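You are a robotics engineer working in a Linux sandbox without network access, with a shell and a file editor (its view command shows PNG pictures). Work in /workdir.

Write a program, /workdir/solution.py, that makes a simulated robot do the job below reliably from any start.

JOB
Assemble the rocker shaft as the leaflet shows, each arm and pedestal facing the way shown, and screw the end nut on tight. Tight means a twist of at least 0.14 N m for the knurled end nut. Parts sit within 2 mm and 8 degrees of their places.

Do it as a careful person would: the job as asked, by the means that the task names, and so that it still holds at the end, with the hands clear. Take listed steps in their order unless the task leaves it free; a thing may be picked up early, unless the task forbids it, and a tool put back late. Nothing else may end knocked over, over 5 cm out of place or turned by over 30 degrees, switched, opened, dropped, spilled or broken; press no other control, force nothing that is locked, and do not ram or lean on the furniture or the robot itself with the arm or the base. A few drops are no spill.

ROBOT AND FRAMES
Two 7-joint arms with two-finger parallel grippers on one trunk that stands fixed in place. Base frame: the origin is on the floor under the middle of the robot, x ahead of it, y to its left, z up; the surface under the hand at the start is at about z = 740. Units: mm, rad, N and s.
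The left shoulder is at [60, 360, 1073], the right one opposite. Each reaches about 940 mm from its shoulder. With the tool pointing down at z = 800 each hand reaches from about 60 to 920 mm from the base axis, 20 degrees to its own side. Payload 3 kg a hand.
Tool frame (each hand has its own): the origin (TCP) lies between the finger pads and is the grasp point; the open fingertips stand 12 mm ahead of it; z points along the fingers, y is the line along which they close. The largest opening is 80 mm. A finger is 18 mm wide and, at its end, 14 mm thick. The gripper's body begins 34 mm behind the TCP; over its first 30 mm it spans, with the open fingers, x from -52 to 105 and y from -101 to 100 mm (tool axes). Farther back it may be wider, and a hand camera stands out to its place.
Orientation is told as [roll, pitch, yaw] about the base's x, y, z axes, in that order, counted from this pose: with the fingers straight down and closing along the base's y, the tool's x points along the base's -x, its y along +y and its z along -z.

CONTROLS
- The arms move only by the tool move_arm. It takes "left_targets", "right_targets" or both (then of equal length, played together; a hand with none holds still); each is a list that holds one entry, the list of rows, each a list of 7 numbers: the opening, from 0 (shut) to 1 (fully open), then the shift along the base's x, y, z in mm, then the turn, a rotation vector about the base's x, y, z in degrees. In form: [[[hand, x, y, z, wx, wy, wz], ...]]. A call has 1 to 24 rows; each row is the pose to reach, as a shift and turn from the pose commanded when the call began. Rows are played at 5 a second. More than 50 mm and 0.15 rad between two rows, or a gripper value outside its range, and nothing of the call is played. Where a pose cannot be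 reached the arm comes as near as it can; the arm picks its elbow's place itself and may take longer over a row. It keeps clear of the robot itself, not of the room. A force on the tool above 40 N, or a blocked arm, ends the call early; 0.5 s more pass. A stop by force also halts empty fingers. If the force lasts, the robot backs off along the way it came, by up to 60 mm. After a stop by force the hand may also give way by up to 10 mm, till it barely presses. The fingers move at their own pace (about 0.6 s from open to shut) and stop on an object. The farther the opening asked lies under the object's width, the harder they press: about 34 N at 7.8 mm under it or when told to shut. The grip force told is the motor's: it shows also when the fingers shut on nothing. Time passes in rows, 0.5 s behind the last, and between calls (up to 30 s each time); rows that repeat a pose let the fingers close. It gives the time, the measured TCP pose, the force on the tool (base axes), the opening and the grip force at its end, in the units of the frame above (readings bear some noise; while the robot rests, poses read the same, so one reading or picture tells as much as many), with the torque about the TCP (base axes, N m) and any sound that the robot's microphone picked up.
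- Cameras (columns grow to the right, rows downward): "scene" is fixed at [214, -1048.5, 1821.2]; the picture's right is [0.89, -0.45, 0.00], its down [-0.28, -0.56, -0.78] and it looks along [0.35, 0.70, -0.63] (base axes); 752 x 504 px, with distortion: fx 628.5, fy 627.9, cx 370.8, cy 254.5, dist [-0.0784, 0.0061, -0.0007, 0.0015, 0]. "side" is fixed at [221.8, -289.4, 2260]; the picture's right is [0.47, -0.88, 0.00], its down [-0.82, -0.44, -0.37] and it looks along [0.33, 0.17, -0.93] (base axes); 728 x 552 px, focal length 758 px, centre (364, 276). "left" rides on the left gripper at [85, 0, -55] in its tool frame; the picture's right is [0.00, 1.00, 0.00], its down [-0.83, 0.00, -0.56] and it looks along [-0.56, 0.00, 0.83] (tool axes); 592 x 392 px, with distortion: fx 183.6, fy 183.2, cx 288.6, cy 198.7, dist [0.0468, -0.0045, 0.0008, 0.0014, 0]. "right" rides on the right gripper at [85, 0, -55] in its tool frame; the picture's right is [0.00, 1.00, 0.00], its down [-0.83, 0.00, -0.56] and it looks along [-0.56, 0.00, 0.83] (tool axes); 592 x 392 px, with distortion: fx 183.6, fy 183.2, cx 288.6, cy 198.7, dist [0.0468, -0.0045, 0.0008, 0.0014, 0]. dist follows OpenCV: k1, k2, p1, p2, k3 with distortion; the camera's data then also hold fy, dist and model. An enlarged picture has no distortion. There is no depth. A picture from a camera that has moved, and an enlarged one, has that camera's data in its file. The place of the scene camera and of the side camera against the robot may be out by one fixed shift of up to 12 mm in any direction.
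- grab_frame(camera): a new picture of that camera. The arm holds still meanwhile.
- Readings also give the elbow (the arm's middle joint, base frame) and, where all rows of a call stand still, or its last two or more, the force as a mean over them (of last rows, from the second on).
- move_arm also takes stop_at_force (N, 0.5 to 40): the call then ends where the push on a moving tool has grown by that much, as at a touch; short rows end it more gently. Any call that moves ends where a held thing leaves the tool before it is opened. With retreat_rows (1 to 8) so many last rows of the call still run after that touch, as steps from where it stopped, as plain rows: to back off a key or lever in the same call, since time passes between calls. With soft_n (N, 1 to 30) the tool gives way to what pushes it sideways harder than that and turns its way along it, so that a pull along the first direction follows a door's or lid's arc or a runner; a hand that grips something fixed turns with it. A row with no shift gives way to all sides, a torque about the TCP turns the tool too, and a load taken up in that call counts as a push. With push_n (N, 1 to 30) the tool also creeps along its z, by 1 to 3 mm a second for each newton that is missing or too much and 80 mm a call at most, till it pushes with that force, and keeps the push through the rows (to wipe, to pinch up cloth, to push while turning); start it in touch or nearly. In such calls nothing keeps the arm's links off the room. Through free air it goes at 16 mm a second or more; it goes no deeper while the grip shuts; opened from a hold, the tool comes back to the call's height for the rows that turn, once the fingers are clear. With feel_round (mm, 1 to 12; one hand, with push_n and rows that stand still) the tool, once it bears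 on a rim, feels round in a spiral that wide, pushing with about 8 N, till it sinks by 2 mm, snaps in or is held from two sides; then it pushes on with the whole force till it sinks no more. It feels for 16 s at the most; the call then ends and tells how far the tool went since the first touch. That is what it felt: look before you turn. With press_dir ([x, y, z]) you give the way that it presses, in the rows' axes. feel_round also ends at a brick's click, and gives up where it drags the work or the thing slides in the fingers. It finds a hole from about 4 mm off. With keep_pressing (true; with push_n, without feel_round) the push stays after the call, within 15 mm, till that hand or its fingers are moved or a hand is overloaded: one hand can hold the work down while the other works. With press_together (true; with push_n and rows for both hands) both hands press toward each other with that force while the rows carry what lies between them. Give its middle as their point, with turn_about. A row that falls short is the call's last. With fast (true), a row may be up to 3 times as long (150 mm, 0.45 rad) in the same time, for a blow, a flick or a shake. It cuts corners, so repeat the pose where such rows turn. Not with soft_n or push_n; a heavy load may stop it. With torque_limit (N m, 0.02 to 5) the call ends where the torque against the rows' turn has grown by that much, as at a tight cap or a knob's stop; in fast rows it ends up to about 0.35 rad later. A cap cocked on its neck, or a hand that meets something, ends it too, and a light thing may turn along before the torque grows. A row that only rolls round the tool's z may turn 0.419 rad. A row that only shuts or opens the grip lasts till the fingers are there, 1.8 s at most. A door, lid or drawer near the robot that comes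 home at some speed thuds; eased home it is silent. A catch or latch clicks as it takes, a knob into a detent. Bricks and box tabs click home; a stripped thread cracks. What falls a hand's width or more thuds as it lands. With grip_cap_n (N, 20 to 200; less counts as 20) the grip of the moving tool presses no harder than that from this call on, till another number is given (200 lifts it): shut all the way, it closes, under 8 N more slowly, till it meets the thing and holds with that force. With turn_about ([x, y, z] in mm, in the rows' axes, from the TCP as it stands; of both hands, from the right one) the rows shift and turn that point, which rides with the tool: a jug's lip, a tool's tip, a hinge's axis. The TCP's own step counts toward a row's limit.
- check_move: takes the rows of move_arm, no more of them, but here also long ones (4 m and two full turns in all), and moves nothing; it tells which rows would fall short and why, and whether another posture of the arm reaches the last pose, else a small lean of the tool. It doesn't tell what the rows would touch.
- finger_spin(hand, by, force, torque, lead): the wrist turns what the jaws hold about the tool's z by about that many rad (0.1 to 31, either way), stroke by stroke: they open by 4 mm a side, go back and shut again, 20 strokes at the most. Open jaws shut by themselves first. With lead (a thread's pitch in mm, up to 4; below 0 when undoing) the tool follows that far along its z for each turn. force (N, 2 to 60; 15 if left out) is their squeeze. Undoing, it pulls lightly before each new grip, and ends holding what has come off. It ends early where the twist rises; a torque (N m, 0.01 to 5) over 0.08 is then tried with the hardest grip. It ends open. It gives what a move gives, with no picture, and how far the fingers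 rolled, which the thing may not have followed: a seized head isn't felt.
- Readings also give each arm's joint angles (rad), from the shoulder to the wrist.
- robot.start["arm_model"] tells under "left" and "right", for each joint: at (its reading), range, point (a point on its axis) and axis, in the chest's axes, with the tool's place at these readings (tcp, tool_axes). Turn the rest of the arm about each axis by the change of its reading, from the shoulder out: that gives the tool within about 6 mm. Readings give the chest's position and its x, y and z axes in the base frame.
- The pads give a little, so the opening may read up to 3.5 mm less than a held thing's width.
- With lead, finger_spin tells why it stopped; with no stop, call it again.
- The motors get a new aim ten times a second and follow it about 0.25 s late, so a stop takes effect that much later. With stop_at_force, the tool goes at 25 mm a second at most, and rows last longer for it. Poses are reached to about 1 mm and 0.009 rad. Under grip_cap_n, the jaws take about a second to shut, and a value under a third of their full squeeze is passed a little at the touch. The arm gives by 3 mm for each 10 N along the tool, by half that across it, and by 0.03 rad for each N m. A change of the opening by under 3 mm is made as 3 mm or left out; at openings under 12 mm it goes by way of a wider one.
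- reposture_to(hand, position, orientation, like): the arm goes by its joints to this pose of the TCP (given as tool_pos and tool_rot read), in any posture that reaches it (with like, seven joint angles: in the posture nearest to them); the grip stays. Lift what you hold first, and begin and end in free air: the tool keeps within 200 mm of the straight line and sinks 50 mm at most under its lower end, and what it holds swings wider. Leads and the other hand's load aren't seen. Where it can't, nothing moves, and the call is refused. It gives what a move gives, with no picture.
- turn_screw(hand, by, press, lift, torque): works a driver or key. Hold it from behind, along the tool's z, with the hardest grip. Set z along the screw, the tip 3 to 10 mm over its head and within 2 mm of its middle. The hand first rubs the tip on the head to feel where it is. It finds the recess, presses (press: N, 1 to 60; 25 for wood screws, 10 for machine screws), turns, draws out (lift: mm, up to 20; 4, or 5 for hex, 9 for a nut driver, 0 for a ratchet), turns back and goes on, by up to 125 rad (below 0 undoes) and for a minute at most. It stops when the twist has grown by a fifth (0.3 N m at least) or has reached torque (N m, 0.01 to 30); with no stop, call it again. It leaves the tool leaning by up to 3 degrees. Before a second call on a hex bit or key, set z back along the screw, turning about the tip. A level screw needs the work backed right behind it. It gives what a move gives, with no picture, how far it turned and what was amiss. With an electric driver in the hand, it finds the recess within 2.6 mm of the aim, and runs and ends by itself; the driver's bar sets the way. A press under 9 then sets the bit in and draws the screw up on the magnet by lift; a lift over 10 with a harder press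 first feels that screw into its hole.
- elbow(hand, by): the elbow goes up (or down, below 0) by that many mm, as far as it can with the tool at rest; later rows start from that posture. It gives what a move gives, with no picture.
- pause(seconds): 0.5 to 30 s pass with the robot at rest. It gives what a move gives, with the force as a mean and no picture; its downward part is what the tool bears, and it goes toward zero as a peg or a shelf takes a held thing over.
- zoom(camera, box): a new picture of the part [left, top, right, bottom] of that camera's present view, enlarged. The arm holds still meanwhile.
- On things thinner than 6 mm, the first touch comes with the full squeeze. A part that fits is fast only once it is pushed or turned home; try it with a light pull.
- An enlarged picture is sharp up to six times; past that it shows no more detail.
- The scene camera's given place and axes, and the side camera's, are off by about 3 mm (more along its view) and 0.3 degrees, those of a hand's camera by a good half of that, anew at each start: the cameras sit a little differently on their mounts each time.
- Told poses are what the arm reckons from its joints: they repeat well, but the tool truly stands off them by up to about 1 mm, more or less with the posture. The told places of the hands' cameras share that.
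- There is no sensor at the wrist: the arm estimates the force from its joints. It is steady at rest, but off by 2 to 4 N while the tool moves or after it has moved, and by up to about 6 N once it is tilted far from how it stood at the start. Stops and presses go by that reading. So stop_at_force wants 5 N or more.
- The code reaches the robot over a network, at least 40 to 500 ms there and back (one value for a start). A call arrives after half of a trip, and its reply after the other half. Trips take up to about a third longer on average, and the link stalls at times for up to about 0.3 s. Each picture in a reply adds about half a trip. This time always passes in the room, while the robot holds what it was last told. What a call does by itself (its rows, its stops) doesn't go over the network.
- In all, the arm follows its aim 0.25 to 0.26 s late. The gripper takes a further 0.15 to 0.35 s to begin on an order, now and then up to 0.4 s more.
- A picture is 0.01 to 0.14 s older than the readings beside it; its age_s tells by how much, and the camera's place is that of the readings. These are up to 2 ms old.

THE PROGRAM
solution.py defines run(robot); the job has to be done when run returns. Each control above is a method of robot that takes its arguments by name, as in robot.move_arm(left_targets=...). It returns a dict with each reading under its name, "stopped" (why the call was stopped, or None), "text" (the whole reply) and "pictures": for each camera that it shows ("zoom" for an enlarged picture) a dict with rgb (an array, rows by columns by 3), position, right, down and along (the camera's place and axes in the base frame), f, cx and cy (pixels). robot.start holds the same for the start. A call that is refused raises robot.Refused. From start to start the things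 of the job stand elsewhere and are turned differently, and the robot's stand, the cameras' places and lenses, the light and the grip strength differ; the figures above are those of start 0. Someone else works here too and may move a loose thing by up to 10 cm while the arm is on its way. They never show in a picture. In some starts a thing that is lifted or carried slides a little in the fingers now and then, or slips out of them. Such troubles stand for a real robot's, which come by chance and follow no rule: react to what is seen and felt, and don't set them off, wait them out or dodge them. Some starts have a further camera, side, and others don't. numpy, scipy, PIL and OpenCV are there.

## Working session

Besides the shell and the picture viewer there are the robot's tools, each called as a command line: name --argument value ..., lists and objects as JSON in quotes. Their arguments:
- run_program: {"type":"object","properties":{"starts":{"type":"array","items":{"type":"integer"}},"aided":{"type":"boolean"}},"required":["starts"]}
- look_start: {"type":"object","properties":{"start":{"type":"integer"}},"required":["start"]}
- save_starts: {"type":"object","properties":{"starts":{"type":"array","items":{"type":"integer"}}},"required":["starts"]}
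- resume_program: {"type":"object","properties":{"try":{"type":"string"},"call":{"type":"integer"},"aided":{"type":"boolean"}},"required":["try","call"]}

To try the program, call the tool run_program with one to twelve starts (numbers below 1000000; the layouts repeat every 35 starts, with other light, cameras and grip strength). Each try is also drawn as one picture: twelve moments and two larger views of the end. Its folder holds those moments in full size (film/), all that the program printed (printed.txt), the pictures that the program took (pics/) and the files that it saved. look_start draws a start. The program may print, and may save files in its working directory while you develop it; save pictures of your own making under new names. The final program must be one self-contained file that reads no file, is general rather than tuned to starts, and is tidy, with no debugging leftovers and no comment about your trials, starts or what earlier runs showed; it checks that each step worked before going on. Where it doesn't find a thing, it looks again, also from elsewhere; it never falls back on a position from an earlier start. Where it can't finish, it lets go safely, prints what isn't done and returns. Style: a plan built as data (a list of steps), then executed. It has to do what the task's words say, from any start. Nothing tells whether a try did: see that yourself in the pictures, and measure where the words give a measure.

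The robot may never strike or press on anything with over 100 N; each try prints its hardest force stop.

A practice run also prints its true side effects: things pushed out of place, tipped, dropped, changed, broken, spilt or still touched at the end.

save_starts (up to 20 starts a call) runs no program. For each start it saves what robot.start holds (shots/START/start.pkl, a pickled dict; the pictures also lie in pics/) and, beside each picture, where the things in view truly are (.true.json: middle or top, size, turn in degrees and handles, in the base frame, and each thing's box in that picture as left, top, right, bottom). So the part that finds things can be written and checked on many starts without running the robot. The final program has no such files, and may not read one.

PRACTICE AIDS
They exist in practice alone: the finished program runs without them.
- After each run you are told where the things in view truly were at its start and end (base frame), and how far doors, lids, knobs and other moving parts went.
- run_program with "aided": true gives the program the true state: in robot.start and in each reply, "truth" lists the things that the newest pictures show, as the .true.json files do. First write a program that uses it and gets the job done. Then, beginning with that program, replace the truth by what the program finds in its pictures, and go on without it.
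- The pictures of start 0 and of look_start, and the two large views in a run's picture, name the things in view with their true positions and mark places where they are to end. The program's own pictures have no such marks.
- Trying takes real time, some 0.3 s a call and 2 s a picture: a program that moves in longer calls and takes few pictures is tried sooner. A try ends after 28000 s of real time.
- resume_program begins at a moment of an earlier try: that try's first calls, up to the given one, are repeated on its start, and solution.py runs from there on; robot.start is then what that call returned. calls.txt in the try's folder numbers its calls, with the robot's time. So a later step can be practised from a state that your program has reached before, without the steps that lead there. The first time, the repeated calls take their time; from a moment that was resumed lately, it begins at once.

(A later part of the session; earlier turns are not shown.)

```bash
cd /workdir; wc -l src/*.py dev/hook.py; ls runs/012_start50 | head -50; wc -l runs/012_start50/log.txt; head -c 9000 runs/012_start50/log.txt
```

```text
  109 src/a_base.py
  150 src/b_shapes.py
  263 src/c_vision.py
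  103 src/d_kin.py
  237 src/e_plan.py
  138 src/f_hand.py
  371 src/g_job.py
   75 dev/hook.py
 1446 total
calls.txt
data.pkl
film
film.png
log.txt
pics
printed.txt
solution.py
v001_top.jpg
v002_top.jpg
v003_stand.jpg
v004_stand.jpg
v005_top.jpg
v006_load.jpg
v007_stand.jpg
v008_top.jpg
v009_top.jpg
v010_top.jpg
v011_top.jpg
v012_top.jpg
v013_top.jpg
v014_top.jpg
v015_top.jpg
v016_top.jpg
v017_top.jpg
v018_top.jpg
v019_top.jpg
v020_top.jpg
v021_top.jpg
v022_top.jpg
v023_top.jpg
v024_top.jpg
v025_top.jpg
v026_top.jpg
v027_top.jpg
v028_top.jpg
v029_top.jpg
v030_top.jpg
v031_top.jpg
v032_top.jpg
v033_top.jpg
v034_top.jpg
v035_top.jpg
v036_top.jpg
v037_top.jpg
v038_top.jpg
v039_top.jpg
v040_top.jpg
v041_top.jpg
v042_top.jpg
124 runs/012_start50/log.txt
   3 c28   saw v001_top red arm(611.3,48.9,740.0|-64,-0,0)err(1.0,-1.4,0|-0) red arm(486.6,217.1,740.0|137,0,-0)err(0.8,-2.0,-0|1) blue arm(631.8,273.5,740.0|-34,-0,0)err(0.5,-2.0,0|-0) blue arm(490.5,-63.7,740.0|34,0,-0)err(0.3,-2.7,0|1) washer(735.5,-274.9,755.0|0,0,0)err(1.5,-4.9,0|-0) washer(714.9,-213.4,755.0|-0,0,0)err(1.9,-3.4,0|-0) pedestal(708.0,148.8,740.0|163,0,-0)err(0.3,-1.9,0|0) spring(649.9,-264.1,740.0|-0,-0,-0)err(0.9,-2.1,-0|0) pedestal(566.9,-144.7,740.0|63,0,0)err(1.3,-3.5,-0|-2) end nut(465.3,-174.6,740.0|0,0,0)err(0.3,-3.6,-0|0)
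   3 c28   saw v002_top red arm(613.2,50.8,740.0|-64,0,0) red arm(490.5,218.3,740.0|137,0,0) blue arm(634.6,274.9,740.0|-34,0,-0) blue arm(493.6,-59.2,740.0|33,-0,-0) washer(804.0,-249.5,740.0|-0,0,0) washer(770.7,-189.1,755.0|-0,0,0) washer(745.5,-268.9,740.0|-0,0,0) washer(714.4,-207.8,755.0|0,0,-0) pedestal(709.9,150.8,740.0|162,-0,0) spring(652.0,-259.2,740.0|0,-0,-0) pedestal(568.9,-139.7,740.0|64,0,-0)
  19 c30    reposture_to []
  24 c33    reposture_to []
  25 c35   stand view v003_stand
  31 c37    reposture_to []
  38 c40    reposture_to []
  39 c42   stand view v004_stand
  39 c42 stand (668.8,-81.5,740.0|1,-0,-0) cards ['(816.3,231.6,740.0|2,29,-0)', '(849.1,-340.0,740.0|0,21,0)'] 12
  43 c48   saw v005_top washer(713.0,-206.4,755.0|-0,0,-0)err(-0.0,3.6,-0|-0)
  43 c48 TAKE washer right (713.0,-206.4,761.5|36,0,0) open 44.0 cost 5.9 to (668.8,-81.5,914.5|7,-0,-0)
  56 c53   width 26.3
  64 c57   load v006_load [0.2 0.2 0.5] [-0.1  2.4 -0.1] share 0.63
  68 c59   let go (669.9,-79.9,915.5|7,-3,-0) (669.8,-79.8,908.5|-29,-0,0) F [2.7, 2.5, 1.1]
  70 c60    heard: heard: thud
  74 c64   stand view v007_stand
  74 c64 look_over [613.  51. 740.]
  78 c70   saw v008_top red arm(612.3,53.2,740.0|-62,-0,0)err(2.0,3.0,-0|2) blue arm(493.3,-56.7,740.0|34,0,-0)err(3.0,4.4,0|1) pedestal(709.0,152.0,740.0|161,0,0)err(1.3,1.3,-0|-2)
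  78 c70 look_over [612.  53. 740.]
  82 c76   saw v009_top red arm(612.5,53.2,740.0|-62,-0,0)err(2.2,2.9,-0|2) blue arm(493.6,-56.7,740.0|34,0,-0)err(3.3,4.4,0|1) pedestal(708.8,151.7,740.0|161,0,0)err(1.1,1.0,-0|-2)
  82 c76 look_over [612.  53. 740.]
  87 c82   saw v010_top red arm(612.4,53.2,740.0|-62,-0,0)err(2.1,3.0,-0|2) blue arm(493.5,-56.6,740.0|34,0,-0)err(3.2,4.5,0|1) pedestal(708.9,151.9,740.0|161,-0,0)err(1.3,1.2,-0|-2)
  87 c82 look_over [612.  53. 740.]
  92 c88   saw v011_top red arm(612.0,53.6,740.0|-63,-0,0)err(1.7,3.4,-0|1) blue arm(493.3,-56.3,740.0|34,0,-0)err(3.0,4.7,-0|1) pedestal(708.5,152.3,740.0|161,-0,0)err(0.8,1.7,-0|-2)
  92 c88 look_over [612.  54. 740.]
  96 c94   saw v012_top red arm(612.6,53.4,740.0|-62,-0,0)err(2.3,3.1,-0|2) blue arm(493.9,-56.7,740.0|34,0,-0)err(3.6,4.4,0|1) pedestal(709.3,152.4,740.0|161,0,0)err(1.6,1.7,-0|-2)
  96 c94 look_over [613.  53. 740.]
 101 c100   saw v013_top red arm(612.4,53.6,740.0|-63,-0,0)err(2.1,3.4,-0|1) blue arm(493.7,-56.3,740.0|34,0,-0)err(3.5,4.7,-0|1) pedestal(709.0,152.6,740.0|161,0,0)err(1.4,1.9,-0|-2)
 101 c100 look_over [612.  54. 740.]
 106 c106   saw v014_top red arm(612.5,53.7,740.0|-63,-0,0)err(2.2,3.4,-0|1) blue arm(493.4,-56.5,740.0|34,0,-0)err(3.1,4.6,-0|1) pedestal(709.2,152.4,740.0|161,0,0)err(1.5,1.8,-0|-2)
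 106 c106 look_over [613.  54. 740.]
 110 c112   saw v015_top red arm(612.5,53.3,740.0|-62,-0,0)err(2.2,3.0,-0|2) blue arm(493.7,-56.9,740.0|34,0,-0)err(3.4,4.2,-0|1) pedestal(709.1,152.1,740.0|161,0,0)err(1.4,1.4,-0|-2)
 110 c112 PRINT thread red arm - the part is not where it was seen
 110 c112 RECOVER ['(400.3,520.0,1100.4|0,0,0)', '(577.4,53.2,1000.6|-0,-0,-0)']
 117 c116 look_over [613.  53. 740.]
 120 c122   saw v016_top red arm(612.2,53.3,740.0|-62,-0,0)err(1.9,3.0,-0|2) blue arm(493.4,-56.8,740.0|34,0,-0)err(3.1,4.2,0|1) pedestal(708.3,151.8,740.0|161,0,0)err(0.7,1.2,-0|-2)
 120 c122 look_over [612.  53. 740.]
 124 c128   saw v017_top red arm(612.4,53.3,740.0|-62,-0,0)err(2.1,3.1,-0|2) blue arm(493.5,-56.6,740.0|34,0,-0)err(3.2,4.5,0|1) pedestal(709.1,152.1,740.0|161,0,0)err(1.5,1.4,0|-2)
 124 c128 look_over [612.  53. 740.]
 129 c134   saw v018_top red arm(612.2,53.7,740.0|-62,-0,0)err(1.9,3.4,-0|2) blue arm(493.4,-56.2,740.0|34,0,-0)err(3.1,4.8,-0|1) pedestal(708.9,152.4,740.0|161,0,0)err(1.3,1.8,-0|-2)
 129 c134 look_over [612.  54. 740.]
 134 c140   saw v019_top red arm(612.4,53.3,740.0|-62,-0,0)err(2.1,3.0,-0|2) blue arm(493.5,-56.7,740.0|34,0,-0)err(3.2,4.4,0|1) pedestal(709.1,152.0,740.0|161,-0,0)err(1.4,1.3,-0|-2)
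 134 c140 look_over [612.  53. 740.]
 138 c146   saw v020_top red arm(612.4,53.1,740.0|-62,-0,0)err(2.1,2.9,-0|2) blue arm(493.5,-56.9,740.0|34,0,-0)err(3.2,4.2,0|1) pedestal(709.0,151.9,740.0|161,0,0)err(1.3,1.2,-0|-2)
 138 c146 look_over [612.  53. 740.]
 143 c152   saw v021_top red arm(612.1,53.3,740.0|-62,-0,0)err(1.8,3.0,-0|2) blue arm(493.2,-56.8,740.0|34,0,-0)err(2.9,4.3,0|1) pedestal(708.5,151.8,740.0|161,0,0)err(0.8,1.1,-0|-2)
 143 c152 look_over [612.  53. 740.]
 148 c158   saw v022_top red arm(612.5,53.3,740.0|-62,-0,0)err(2.2,3.0,-0|2) blue arm(493.5,-56.6,740.0|34,0,-0)err(3.2,4.5,-0|1) pedestal(709.1,152.0,740.0|161,0,0)err(1.4,1.3,0|-2)
 148 c158 look_over [612.  53. 740.]
 152 c164   saw v023_top red arm(612.6,53.3,740.0|-62,-0,0)err(2.3,3.0,-0|2) blue arm(493.7,-56.7,740.0|34,0,-0)err(3.4,4.4,0|1) pedestal(709.3,152.0,740.0|161,0,0)err(1.7,1.4,-0|-2)
 152 c164 PRINT thread red arm - the part is not where it was seen
 152 c164 RECOVER ['(400.5,519.7,1110.6|0,0,0)', '(577.1,54.0,1000.1|-0,-0,0)']
 159 c168 look_over [613.  53. 740.]
 161 c174   saw v024_top red arm(612.1,53.2,740.0|-62,-0,-0)err(1.8,2.9,-0|2) blue arm(493.3,-56.7,740.0|34,0,-0)err(3.0,4.4,-0|1) pedestal(708.5,151.8,740.0|161,-0,0)err(0.8,1.1,-0|-2)
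 161 c174 look_over [612.  53. 740.]
 166 c180   saw v025_top red arm(612.6,53.6,740.0|-63,-0,0)err(2.3,3.3,-0|1) blue arm(493.5,-56.4,740.0|34,0,-0)err(3.3,4.6,0|1) pedestal(709.3,152.4,740.0|161,0,0)err(1.6,1.7,-0|-2)
 166 c180 look_over [613.  54. 740.]
 170 c186   saw v026_top red arm(612.2,53.4,740.0|-62,-0,0)err(1.9,3.1,-0|2) blue arm(493.3,-56.7,740.0|34,0,-0)err(3.1,4.4,0|1) pedestal(708.6,152.0,740.0|161,0,0)err(0.9,1.4,-0|-2)
 170 c186 look_over [612.  53. 740.]
 175 c192   saw v027_top red arm(612.4,53.3,740.0|-62,-0,0)err(2.1,3.0,-0|2) blue arm(493.2,-56.9,740.0|34,0,-0)err(2.9,4.2,0|1) pedestal(709.1,152.1,740.0|161,0,0)err(1.4,1.5,-0|-2)
 175 c192 look_over [612.  53. 740.]
 180 c198   saw v028_top red arm(614.0,53.9,740.0|-63,-0,0)err(3.7,3.6,-0|1) blue arm(493.6,-56.4,740.0|34,0,-0)err(3.3,4.7,0|1) pedestal(712.3,153.3,740.0|161,0,0)err(4.6,2.6,-0|-2)
 180 c198 look_over [614.  54. 740.]
 184 c204   saw v029_top red arm(612.3,53.4,740.0|-62,-0,0)err(2.0,3.1,-0|2) blue arm(493.6,-56.6,740.0|34,0,-0)err(3.3,4.5,0|1) pedestal(708.8,152.0,740.0|161,-0,-0)err(1.2,1.4,-0|-2)
 184 c204 look_over [612.  53. 740.]
 188 c210   saw v030_top red arm(612.4,53.5,740.0|-62,-0,0)err(2.1,3.3,-0|2) blue arm(493.4,-56.4,740.0|34,0,-0)err(3.1,4.6,0|1) pedestal(709.0,152.2,740.0|161,0,0)err(1.4,1.5,-0|-2)
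 188 c210 look_over [612.  54. 740.]
 193 c216   saw v031_top red arm(612.2,53.3,740.0|-62,-0,-0)err(1.9,3.0,-0|2) blue arm(493.3,-56.7,740.0|34,0,-0)err(3.0,4.4,0|1) pedestal(709.0,152.0,740.0|161,0,0)err(1.4,1.4,-0|-2)
 193 c216 PRINT thread red arm - the part is not where it was seen
 193 c216 RECOVER ['(400.2,519.7,1120.5|0,0,0)', '(576.8,53.1,999.8|-0,0,0)']
 200 c220 look_over [612.  53. 740.]
 202 c226   saw v032_top red arm(612.3,53.6,740.0|-62,-0,0)err(2.0,3.4,-0|2) blue arm(493.5,-56.6,740.0|34,0,-0)err(3.3,4.5,0|1) pedestal(708.8,152.5,740.0|161,-0,0)err(1.1,1.8,-0|-2)
 202 c226 look_over [612.  54. 740.]
 207 c232   saw v033_top red arm(612.4,53.7,740.0|-63,-0,0)err(2.1,3.5,-0|1) blue arm(493.4,-56.4,740.0|34,0,-0)err(3.2,4.7,0|1) pedestal(709.0,152.7,740.0|161,-0,0)err(1.4,2.0,0|-2)
 207 c232 look_over [612.  54. 740.]
 211 c238   saw v034_top red arm(612.4,53.5,740.0|-68,-0,-0)err(2.1,3.3,-0|-4) blue arm(493.8,-56.3,740.0|34,0,-0)err(3.5,4.8,0|1) pedestal(708.9,149.4,740.0|161,-0,0)err(1.3,-1.2,-0|-2)
 211 c238 look_over [612.  54. 740.]
 216 c244   saw v035_top red arm(612.5,53.5,740.0|-62,-0,0)err(2.2,3.2,-0|2) blue arm(493.8,-56.6,740.0|34,0,-0)err(3.5,4.5,0|1) pedestal(708.9,152.2,740.0|161,-0,0)err(1.2,1.5,-0|-2)
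 216 c244 look_over [612.  53. 740.]
 220 c250   saw v036_top red arm(612.6,53.2,740.0|-62,-0,0)err(2.3,3.0,-0|2) blue arm(493.8,-57.0,740.0|34,0,-0)err(3.6,4.1,-0|1) pedestal(709.2,152.2,740.0|161,0,0)err(1.6,1.5,-0|-2)
 220 c250 look_over [613.  53. 740.]
 225 c256   saw v037_top red arm(612.6,53.2,740.0|-62,-0,0)err(2.3,2.9,-0|2) blue arm(493.9,-56.9,740.0|34,0,-0)err(3.6,4.2,0|1) pedestal(709.2,152.1,740.0|161,-0,0)err(1.5,1.4,-0|-2)
 225 c256 look_over [613.  53. 740.]
 230 c262   saw v038_top red arm(612.5,53.2,740.0|-62,-0,0)err(2.1,2.9,-0|2) blue arm(493.6,-56.9,740.0|34,0,-0)err(3.3,4.2,0|1) pedestal(709.0,151.9,740.0|161,-0,-0)err(1.3,1.2,0|-2)
 230 c262 look_over [612.  53. 740.]
```

```bash
cd /workdir; cat src/g_job.py; cat dev/hook.py
```

```text
# ----------------------------------------------------------------------------------------- job

WORKTOP = (280, 1100, -620, 620)
STACK_FOOT = 34.0       # the height of the lowest seat on the shaft


def around(point, reach):
    return point[0] - reach, point[0] + reach, point[1] - reach, point[1] + reach


class Job:
    """What is known of the table, and the things that the robot does there."""

    def __init__(self, robot, parts):
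        self.hands = [Hand(robot, name) for name in HANDS]
        self.wanted = [KINDS[name] for name in parts]
        self.stand = None
        self.cards, self.pegs = [], []
        self.loose, self.stack = [], []
        self.fresh = []     # the parts that the last close look showed
        self.clues = []     # places where a part went missing

    # --- knowing where things are

    def fixtures(self):
        return [(STAND, self.stand), *self.cards, *((part.kind.shape, part.pose) for part in self.stack)]

    def room(self, without=None):
        return Room(self.fixtures() + [(PEG, pose) for pose in self.pegs]
                    + [(part.kind.shape, part.pose) for part in self.loose if part is not without])

    def known(self, kind):
        return [part for part in self.loose if part.kind is kind]

    def note(self, view, keep=lambda part: True):
        """Takes in what a view from above shows of the loose parts, and gives those that it shows."""
        for shape, pose in self.fixtures():
            view.hide(shape, pose, 3 * view.scale(pose[:3, 3]))
        found, bare = find_parts(view)
        found = [part for part in found if keep(part)]

        def is_gone(part):
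            middle = apply(part.pose, circle(9, part.kind.height / 2))
            return sample(bare, view.project(middle)[None]).mean() > 0.7

        self.loose = [part for part in self.loose
                      if not is_gone(part) and all(gap(part.pose, new.pose) > 21 for new in found)] + found
        for part in found:
            if part.pose[2, 3] > TABLE + 12:
                self.pegs = [peg for peg in self.pegs if gap(peg, part.pose) > 35] + [part.pose]
        return found

    def look_over(self, point):
        """Looks at the table round a point from high up, wherever a hand can get a view of it."""
        room = self.room()
        place = cheapest(lookout(room, hand, point, (1000, 1050)) for hand in self.hands)
        if place:
            self.travel(place.hand, place.pose)
            self.note(place.hand.overlook(around(point, 200), 1.6),
                      lambda part: np.abs(part.pose[:2, 3] - point[:2]).max() < 160)

    def search(self, is_found):
        """Looks over the table from place after place until what is missing has been found."""
        behind = apply(self.stand, ((110, -60, 0), (110, 60, 0), (40, -300, 0), (30, 300, 0)))
        ahead = grid((540, 390), (0, -300, 300), (TABLE,))
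        places, self.clues = [*self.clues, *behind, *ahead], []
        for point in places:
            if not is_found():
                self.look_over(point)

    def look_before(self, way):
        """Looks closely at a part, if it can be done from over the place where the hand will touch it."""
        hand, point, room = way.hand, way.part.pose[:3, 3], self.room()
        hand.opening = way.opening
        poses = np.array([shifted(way.pose, lift * UP) for lift in (60, 90, 130, 180, 240)])
        good = room.shows(poses @ hand.mount, point) & (room.check(hand.arm, poses, way.opening)[0] > TIGHT)
        place = Lookout(0, hand, poses[good][0]) if good.any() else lookout(room, hand, point, (880, 940, 1000))
        place = place or cheapest(lookout(room, other, point, (940, 1000, 1050)) for other in self.hands)
        self.loose = [part for part in self.loose if place or part is not way.part]
        if place:
            self.travel(place.hand, place.pose)
            self.fresh = self.note(place.hand.overlook(around(point, 100), 2.5),
                                   lambda part: gap(part.pose, way.part.pose) < 55)
            self.loose = [part for part in self.loose if part is not way.part]
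        if not any(part.kind is way.part.kind for part in self.fresh):
            self.look_over(point)

    def stand_view(self, hand, yaw=0):
        """A view of the whole shaft from before it."""
        self.travel(hand, self.stand @ frame(yaw=yaw) @ tool_frame((-75, 0, SAFE_Z - TABLE)))
        return hand.close_up(apply(self.stand, box((-45, 45), (-65, 65), (20, TIP + 10))))

    # --- moving about

    def travel(self, hand, goal, to_shaft=False):
        """Brings a hand to a pose by a clear route, with the other hand out of the way."""
        for other in self.hands:
            if other is not hand and goal is not hand.rest and not other.is_resting():
                self.travel(other, other.rest)
        room = self.room()
        load = hand.load and load_balls(hand.load.kind.shape, hand.load.pose)
        opening = max(hand.opening, hand.width)
        route = room.route(hand.arm, hand.pose, goal, opening, load, self.stand if to_shaft else None)
        if route is None:
            raise Trouble(f"the {hand.name} hand has no clear route")
        for leg in (route, hand.arm.line(route[-1], goal, 30)):
            tight = room.check(hand.arm, leg, opening, load)[0] < TIGHT
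            for poses in np.split(np.arange(len(leg)), np.flatnonzero(np.diff(tight)) + 1):
                hand.follow(leg[poses], **({"stop_at_force": 15} if tight[poses[0]] else {}))
            if leg is route and not hand.load and hand.pose[2, 3] > SAFE_Z - 5:
                hand.lift_elbow()

    # --- choosing what to do

    def seat(self):
        """The height of the next seat on the shaft."""
        return STACK_FOOT + sum(part.kind.height for part in self.stack)

    def to_shaft(self, room, part):
        """The best grasp that brings a part straight to the shaft; or None."""
        is_nut = part.kind.shape is NUT
        heights = [TIP] if is_nut else [z for z in (168, 172, 175, 178) if z > self.seat() + 1] or [self.seat() + 2]
        yaw, z = grid((0,) if part.kind.facing else range(0, 360, 30), heights).T
        targets = np.array([self.stand @ frame((0, 0, height), turn) for turn, height in zip(yaw, z)])
        return cheapest(transfer(room, grasps(room, hand, part, (0,) if is_nut else PITCHES), targets,
                                 (z - z.min()) / 5) for hand in self.hands)

    def free_places(self):
        """Poses on the open table before the stand where a part can be set down, and their costs."""
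        middle = apply(self.stand, (-170, 0, 0))
        points = grid(range(420, int(middle[0]) + 50, 20), range(-400, 401, 20), (TABLE,))
        taken = np.array([part.pose for part in self.loose] + self.pegs + [self.stand])[:, :3, 3]
        crowding = np.maximum(100 - norm((points[:, None] - taken)[..., :2]).min(1), 0)
        costs = crowding / 5 + norm(points - middle) / 200
        best = [np.argmin(costs + np.maximum(side * points[:, 1], 0)) for side in (-1, 0, 1)]
        return np.array([frame(points[i], yaw) for i in best for yaw in range(0, 360, 30)]), np.repeat(costs[best], 12)

    def aside(self, room, part):
        """The best grasp that brings a part out to the open table; or None."""
        targets, costs = self.free_places()
        best = cheapest(transfer(room, grasps(room, hand, part, rough=True), targets, costs - costs.min())
                        for hand in self.hands)
        return best

    def remedy(self, stuck):
        """The best next thing to do about parts that are hard to take; or None."""
        room = self.room()
        lift = cheapest(self.aside(room, part) for part in stuck)
        if lift and lift.cost < EASY + 3:
            return lift
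        neighbours = [part for part in self.loose if part not in stuck and not part.kind.perch
                      and part.pose[0, 3] > self.stand[0, 3] - 30 and min(gap(part.pose, it.pose) for it in stuck) < 130]
        return (cheapest(self.aside(room, part) for part in neighbours)
                or cheapest([lift and replace(lift, cost=lift.cost + 2),
                             *(best_slide(self.room(part), self.hands, part, self.stand)
                               for part in stuck if part.kind.spots)]))

    def confirmed(self, choose):
        """The way that choose() gives once its part has just been seen from close by."""
        self.fresh = []
        for _ in range(8):
            way = choose()
            if way is None or way.part in self.fresh:
                return way
            self.look_before(way)
        raise Trouble("the part is not where it was seen")

    # --- handling

    def take(self, grasp):
        hand = grasp.hand
        hand.opening = grasp.opening
        self.travel(hand, shifted(grasp.pose, 30 * UP))
        if hand.feel(grasp.pose):
            raise Trouble(f"the fingers met something on their way to the {grasp.part.kind.name}")
        hand.jaws(0)
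        if abs(hand.width + 1 - grasp.width) > 4:
            hand.jaws(grasp.opening)
            raise Trouble(f"the jaws did not shut on the {grasp.part.kind.name}")
        self.loose.remove(grasp.part)
        hand.load = Part(grasp.part.kind, grasp.held)
        hand.follow(hand.arm.line(hand.pose, shifted(grasp.pose, 30 * UP), 5), stop_at_force=15)

    def look_at_load(self, hand):
        """Finds how the part truly sits in the fingers."""
        shape = hand.load.kind.shape.moved(hand.load.pose)
        view = hand.close_up(apply(hand.pose, np.vstack([shape.corners(frame(shift)) for shift in box(*[(-6, 6)] * 3)])))
        pose, share = fit([view], shape, hand.pose, (1.5, 0.3, 1.5, 1, 4, 3))
        if share > 0.4:
            hand.load.pose = inverse(hand.pose) @ pose @ hand.load.pose

    def let_go(self, hand):
        hand.load = None
        hand.jaws(hand.width + 6)

    def set_down(self, hand, target):
        kind, drop = hand.load.kind, target @ inverse(hand.load.pose)
        self.travel(hand, shifted(drop, 25 * UP))
        hand.feel(shifted(drop, -1.5 * UP), 7)
        if hand.width < 5 or hand.pose[2, 3] > drop[2, 3] + 8:
            raise Trouble(f"the {kind.name} did not reach the table")
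        self.let_go(hand)
        hand.jaws(hand.width + 10)
        hand.go(shifted(hand.pose, 30 * UP), 10)
        self.loose.append(Part(kind, target))

    def slide(self, way):
        hand = way.hand
        hand.opening = way.opening
        self.travel(hand, shifted(way.pose, 15 * UP))
        touched = hand.feel(shifted(way.pose, -5 * UP), 7)
        if hand.pose[2, 3] > way.pose[2, 3] + 7:
            raise Trouble(f"the hand met something on its way to the {way.part.kind.name}")
        start = shifted(hand.pose, -1.5 * bool(touched) * UP)
        hand.play([start, *hand.arm.line(start, shifted(start, way.shift), 4)], stop_at_force=16)
        way.part.pose = shifted(way.part.pose, (hand.pose - start)[:3, 3] * (1, 1, 0))
        hand.feel(shifted(hand.pose, 15 * UP), 15)

    def carry_out(self, way):
        if isinstance(way, Slide):
            self.slide(way)
        else:
            self.take(way)
            self.set_down(way.hand, way.target)

    def pick_up(self, kind):
        """Takes a part of this kind so that it can go on the shaft, first making room if need be."""
        def choose():
            self.search(lambda: self.known(kind))
            if not self.known(kind):
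                raise Trouble(f"no {kind.name} is to be seen")
            room = self.room()
            direct = cheapest(self.to_shaft(room, part) for part in self.known(kind))
            if direct and (direct.cost < EASY + 6 or kind.perch or patience == 0):
                return direct
            return self.remedy(self.known(kind)) or direct

        for patience in range(5, -1, -1):
            way = self.confirmed(choose)
            if way is None:
                break
            if isinstance(way, Grasp) and gap(way.target, self.stand) < 1:
                self.take(way)
                return way
            self.carry_out(way)
        raise Trouble(f"the {kind.name} lies where no hand can take it")

    def lower_on_shaft(self, hand, target, enough):
        """Lowers the held part over the shaft, at least until its lower end is at that height."""
        above = self.stand @ frame((0, 0, TIP + 10), heading(inverse(self.stand) @ target))
        self.travel(hand, above @ inverse(hand.load.pose), to_shaft=True)
        for _ in range(3):
            self.look_at_load(hand)
            hand.go(above @ inverse(hand.load.pose), 5)
            hand.feel(target @ inverse(hand.load.pose))
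            if hand.width < 5:
                raise Trouble(f"the {hand.load.kind.name} slipped from the fingers")
            if (hand.pose @ hand.load.pose)[2, 3] < TABLE + enough:
                return
            hand.go(above @ inverse(hand.load.pose), 5)
        raise Trouble(f"the {hand.load.kind.name} does not go on the shaft")

    # --- the steps of the plan

    def survey(self):
        """Finds the stand, the cards and the parts."""
        for hand in self.hands:
            hand.go(tool_frame((520, 240 * hand.side, 1120)))
            hand.calibrate()
        views = [hand.overlook(WORKTOP, 1.2) for hand in self.hands]
        self.stand = find_stand(views)
        if self.stand is None:
            raise Trouble("the stand is not to be seen")
        for view in views:
            view.hide(STAND, self.stand, 3)
        poses = [find_card(views, card, self.stand) for card in CARDS]
        self.cards = [(card.bulk(), pose) for card, pose in zip(CARDS, poses) if pose is not None]
        for view in views:
            self.note(view)
        views = [self.stand_view(hand, -35 * hand.side) for hand in self.hands]
        self.stand, _ = fit(views, STAND, self.stand, (3, 3, 0, 0, 0, 1))
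        self.search(lambda: all(len(self.known(kind)) >= self.wanted.count(kind) for kind in KINDS.values()))

    def make_room(self):
        """Brings out the parts that lie too close behind the stand, while the shaft is still bare."""
        def choose():
            room = Room(self.fixtures() + [(ARM, self.stand @ frame((0, 0, z))) for z in (37, 125)]
                        + [(PEG, pose) for pose in self.pegs] + [(part.kind.shape, part.pose) for part in self.loose])
            behind = [part for part in self.loose if part.pose[0, 3] > self.stand[0, 3] + 30 and not part.kind.perch]
            ways = [self.to_shaft(room, part) for part in behind]
            stuck = [part for part, way in zip(behind, ways) if way is None or way.cost > EASY + 3]
            return self.remedy(stuck) if stuck else None

        for _ in range(15):
            way = self.confirmed(choose)
            if way is None:
                return
            self.carry_out(way)

    def thread(self, name):
        kind = KINDS[name]
        grasp = self.pick_up(kind)
        hand = grasp.hand
        self.lower_on_shaft(hand, grasp.target, max(SHOULDER - 3, self.seat() + 5))
        self.let_go(hand)
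        hand.go(raised(hand.pose, SAFE_Z - 20), 15)
        self.stack.append(Part(kind, self.stand @ frame((0, 0, self.seat()))))
        self.stand_view(hand)

    def screw_on(self, name):
        kind = KINDS[name]
        grasp = self.pick_up(kind)
        hand = grasp.hand
        self.lower_on_shaft(hand, shifted(grasp.target, -12 * UP), TIP - 3)
        hand.load = None
        for _ in range(6):
            stopped = hand.call("finger_spin", hand=hand.name, by=25, force=15, torque=0.25, lead=1.25)
            if stopped:
                break
        hand.opening = hand.width
        hand.go(raised(hand.pose, SAFE_Z - 20), 15)
        self.stack.append(Part(kind, self.stand @ frame((0, 0, self.seat()))))
        self.stand_view(hand)

    def withdraw(self):
        for hand in self.hands:
            self.travel(hand, hand.rest)

    def recover(self):
        """After a mishap: frees the hands and lifts them clear."""
        for hand in self.hands:
            if hand.load and hand.width < 5:
                self.clues.append(np.r_[hand.pose[:2, 3], TABLE])
                hand.load = None
            hand.feel(shifted(hand.pose, 10 * UP), 20)
            hand.play(hand.arm.line(hand.pose, raised(hand.pose, SAFE_Z), 20), stop_at_force=20)
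            if hand.load:
                room, (targets, costs) = self.room(), self.free_places()
                costs = costs + room.cost(hand.arm, targets @ inverse(hand.load.pose), hand.width + 16)
                self.set_down(hand, targets[costs.argmin()])


# ---------------------------------------------------------------------------------------- plan

STACK = ["washer", "red arm", "pedestal", "blue arm", "washer", "spring",
         "washer", "blue arm", "pedestal", "red arm", "washer"]
PLAN = [
    (Job.survey,),
    (Job.make_room,),
    *((Job.thread, name) for name in STACK),
    (Job.screw_on, "end nut"),
    (Job.withdraw,)]
ATTEMPTS = 6


def run(robot):
    job = Job(robot, STACK + ["end nut"])
    for number, (action, *arguments) in enumerate(PLAN):
        for attempt in range(ATTEMPTS):
            try:
                if attempt:
                    job.recover()
                action(job, *arguments)
                break
            except Trouble as trouble:
                print(action.__name__, *arguments, "-", trouble)
        else:
            print("Not done:", ", ".join(" ".join([step[0].__name__, *step[1:]]) for step in PLAN[number:]))
            return
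    print("Done.")
# ---- dev hooks: log to log.txt, keep data for offline work
import pickle as _pk, time as _tm, traceback as _tb
_LOG=open('log.txt','w'); _S={'t':0,'truth':{},'n':0,'calls':0}; _DATA=[]
_NAME={'shaft washer':'washer','red rocker arm':'red arm','blue rocker arm':'blue arm','shaft pedestal':'pedestal','spacer spring':'spring','knurled end nut':'end nut'}
def _log(*a): print('%4.0f c%d'%(_S['t'],_S['calls']),*a,file=_LOG,flush=True)
def _p(T):
    a=Rotation.from_matrix(T[:3,:3]*((-1,1,-1) if T[2,2]<0 else 1)).as_euler('ZYX',degrees=True)
    return '(%.1f,%.1f,%.1f|%.0f,%.0f,%.0f)'%(*T[:3,3],*a)
def _truth():
    out=[]
    for t in _S['truth']:
        if t['name'] in _NAME:
            k=_NAME[t['name']]; o={'red arm':(6.3,2.2),'blue arm':(6.3,2.2),'pedestal':(0,-8)}.get(k,(0,0)); a=np.radians(t['yaw'])
            c=np.array(t['centre'][:2])+[o[0]*np.cos(a)-o[1]*np.sin(a),o[0]*np.sin(a)+o[1]*np.cos(a)]
            out.append((k,frame((*c,t['foot_top_z'][0]),t['yaw']+90)))
    return out
class _R:
    def __init__(s,r): s.r=r; s.start=r.start; s.Refused=r.Refused
    def __getattr__(s,n):
        def f(**k):
            _S['calls']+=1; r=getattr(s.r,n)(**k); _S['t']=r.get('t',_S['t']); _S['last']=r
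            if n=='zoom':
                T=r.get('truth') or []; _S['truth']=T['things'] if isinstance(T,dict) else T; _S['seen']=_S.get('seen',[])+list(_S['truth'])
            if r['stopped']: _log('   stop:',n,r['stopped'][:110],r.get('left_force'),r.get('right_force'))
            if n in('finger_spin','reposture_to'): _log('  ',n,[l[:200] for l in r['text'].split('\n') if not l.startswith(('left','right','chest','t:'))])
            for l in r['text'].split('\n'):
                if 'sound' in l or 'thud' in l or 'crack' in l: _log('   heard:',l[:120])
            return r
        return f
def _wrap(cls,name,before=None,after=None):
    f=getattr(cls,name)
    def g(s,*a,**k):
        if before: before(s,*a,**k)
        r=f(s,*a,**k)
        if after: after(r,s,*a,**k)
        return r
    g.__name__=name; setattr(cls,name,g)
def _cmp(p):
    _S['truth']=_S.get('seen',[]); T=_truth()
    if not T: return ''
    k,q=min(T,key=lambda x:gap(x[1],p.pose)); e=(p.pose-q)[:3,3]
    return 'err(%.1f,%.1f,%.0f|%.0f)%s'%(*e,wrapped(heading(p.pose)-heading(q))*p.kind.facing,'' if k==p.kind.name else ' IS '+k)
def _save(tag,view,**k):
    _S['n']+=1; n='v%03d_%s'%(_S['n'],tag)
    cv2.imwrite(n+'.jpg',(np.exp(view.tone)-10).clip(0,255).astype(np.uint8)[...,::-1],[cv2.IMWRITE_JPEG_QUALITY,96])
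    _DATA.append(dict(name=n,camera=view.camera,lens=view.lens,clear=np.packbits(view.clear),truth=[t for t in _S.get('seen',[])],**k)); return n
def _noted(r,s,v,*a,**k):
    _log('  saw',_S['v'],*[f'{p.kind.name}{_p(p.pose)}{_cmp(p)}' for p in r]); _S['seen']=[]
def _pre_note(s,v,*a,**k): _S['v']=_save('top',v,stand=s.stand,cards=[c[1] for c in s.cards],stack=[(p.kind.name,p.pose) for p in s.stack])
_wrap(Job,'note',_pre_note,_noted)
_wrap(Job,'take',lambda s,g:_log('TAKE',g.part.kind.name,g.hand.name,_p(g.pose),'open',g.opening,'cost %.1f'%g.cost,'to',_p(g.target@inverse(g.held))),lambda r,s,g:_log('  width',g.hand.width))
_wrap(Job,'slide',lambda s,w:_log('SLIDE',w.part.kind.name,w.hand.name,_p(w.pose),w.shift.round(),'cost %.1f clear %.0f'%(w.cost,s.room(w.part).check(w.hand.arm,w.pose[None],80)[0][0])))
_wrap(Job,'look_over',lambda s,p:_log('look_over',np.round(p)))
_wrap(Job,'recover',lambda s:_log('RECOVER',[_p(h.pose) for h in s.hands]))
def _pre_load(s,h): _S['held']=h.load.pose.copy()
def _post_load(r,s,h):
    d=difference(np.eye(4),h.load.pose@inverse(_S['held']))
    _log('  load',_save('load',_S['close'],tool=h.pose,held=_S['held'],kind=h.load.kind.name,stand=s.stand),d[:3].round(1),np.degrees(d[3:]).round(1),'share %.2f'%_S['share'])
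_wrap(Job,'look_at_load',_pre_load,_post_load)
_wrap(Hand,'close_up',None,lambda r,*a:_S.update(close=r))
_wrap(Job,'let_go',lambda s,h:_log('  let go',_p(h.pose),_p(h.pose@h.load.pose),'F',_S['last'].get(h.name+'_force')))
_wrap(Job,'stand_view',None,lambda r,s,h,*a:_log('  stand view',_save('stand',r,stand=s.stand,stack=[(p.kind.name,p.pose) for p in s.stack])))
_fit=fit
def fit(*a):
    r=_fit(*a); _S['share']=r[1]; return r
_wrap(Job,'make_room',lambda s:_log('stand',_p(s.stand),'cards',[_p(c[1]) for c in s.cards],len(s.loose)))
PLAN=[(getattr(Job,a.__name__),*r) for a,*r in PLAN]
_run=run; _print=print
def print(*a,**k):
    if 'file' not in k: _log('PRINT',*a); a=[str(x)[:150] for x in a]
    _print(*a,**k)
def run(robot):
    t=_tm.time()
    try: _run(_R(robot))
    finally: _pk.dump(_DATA,open('data.pkl','wb')); _print('real %.0f s'%(_tm.time()-t))
```

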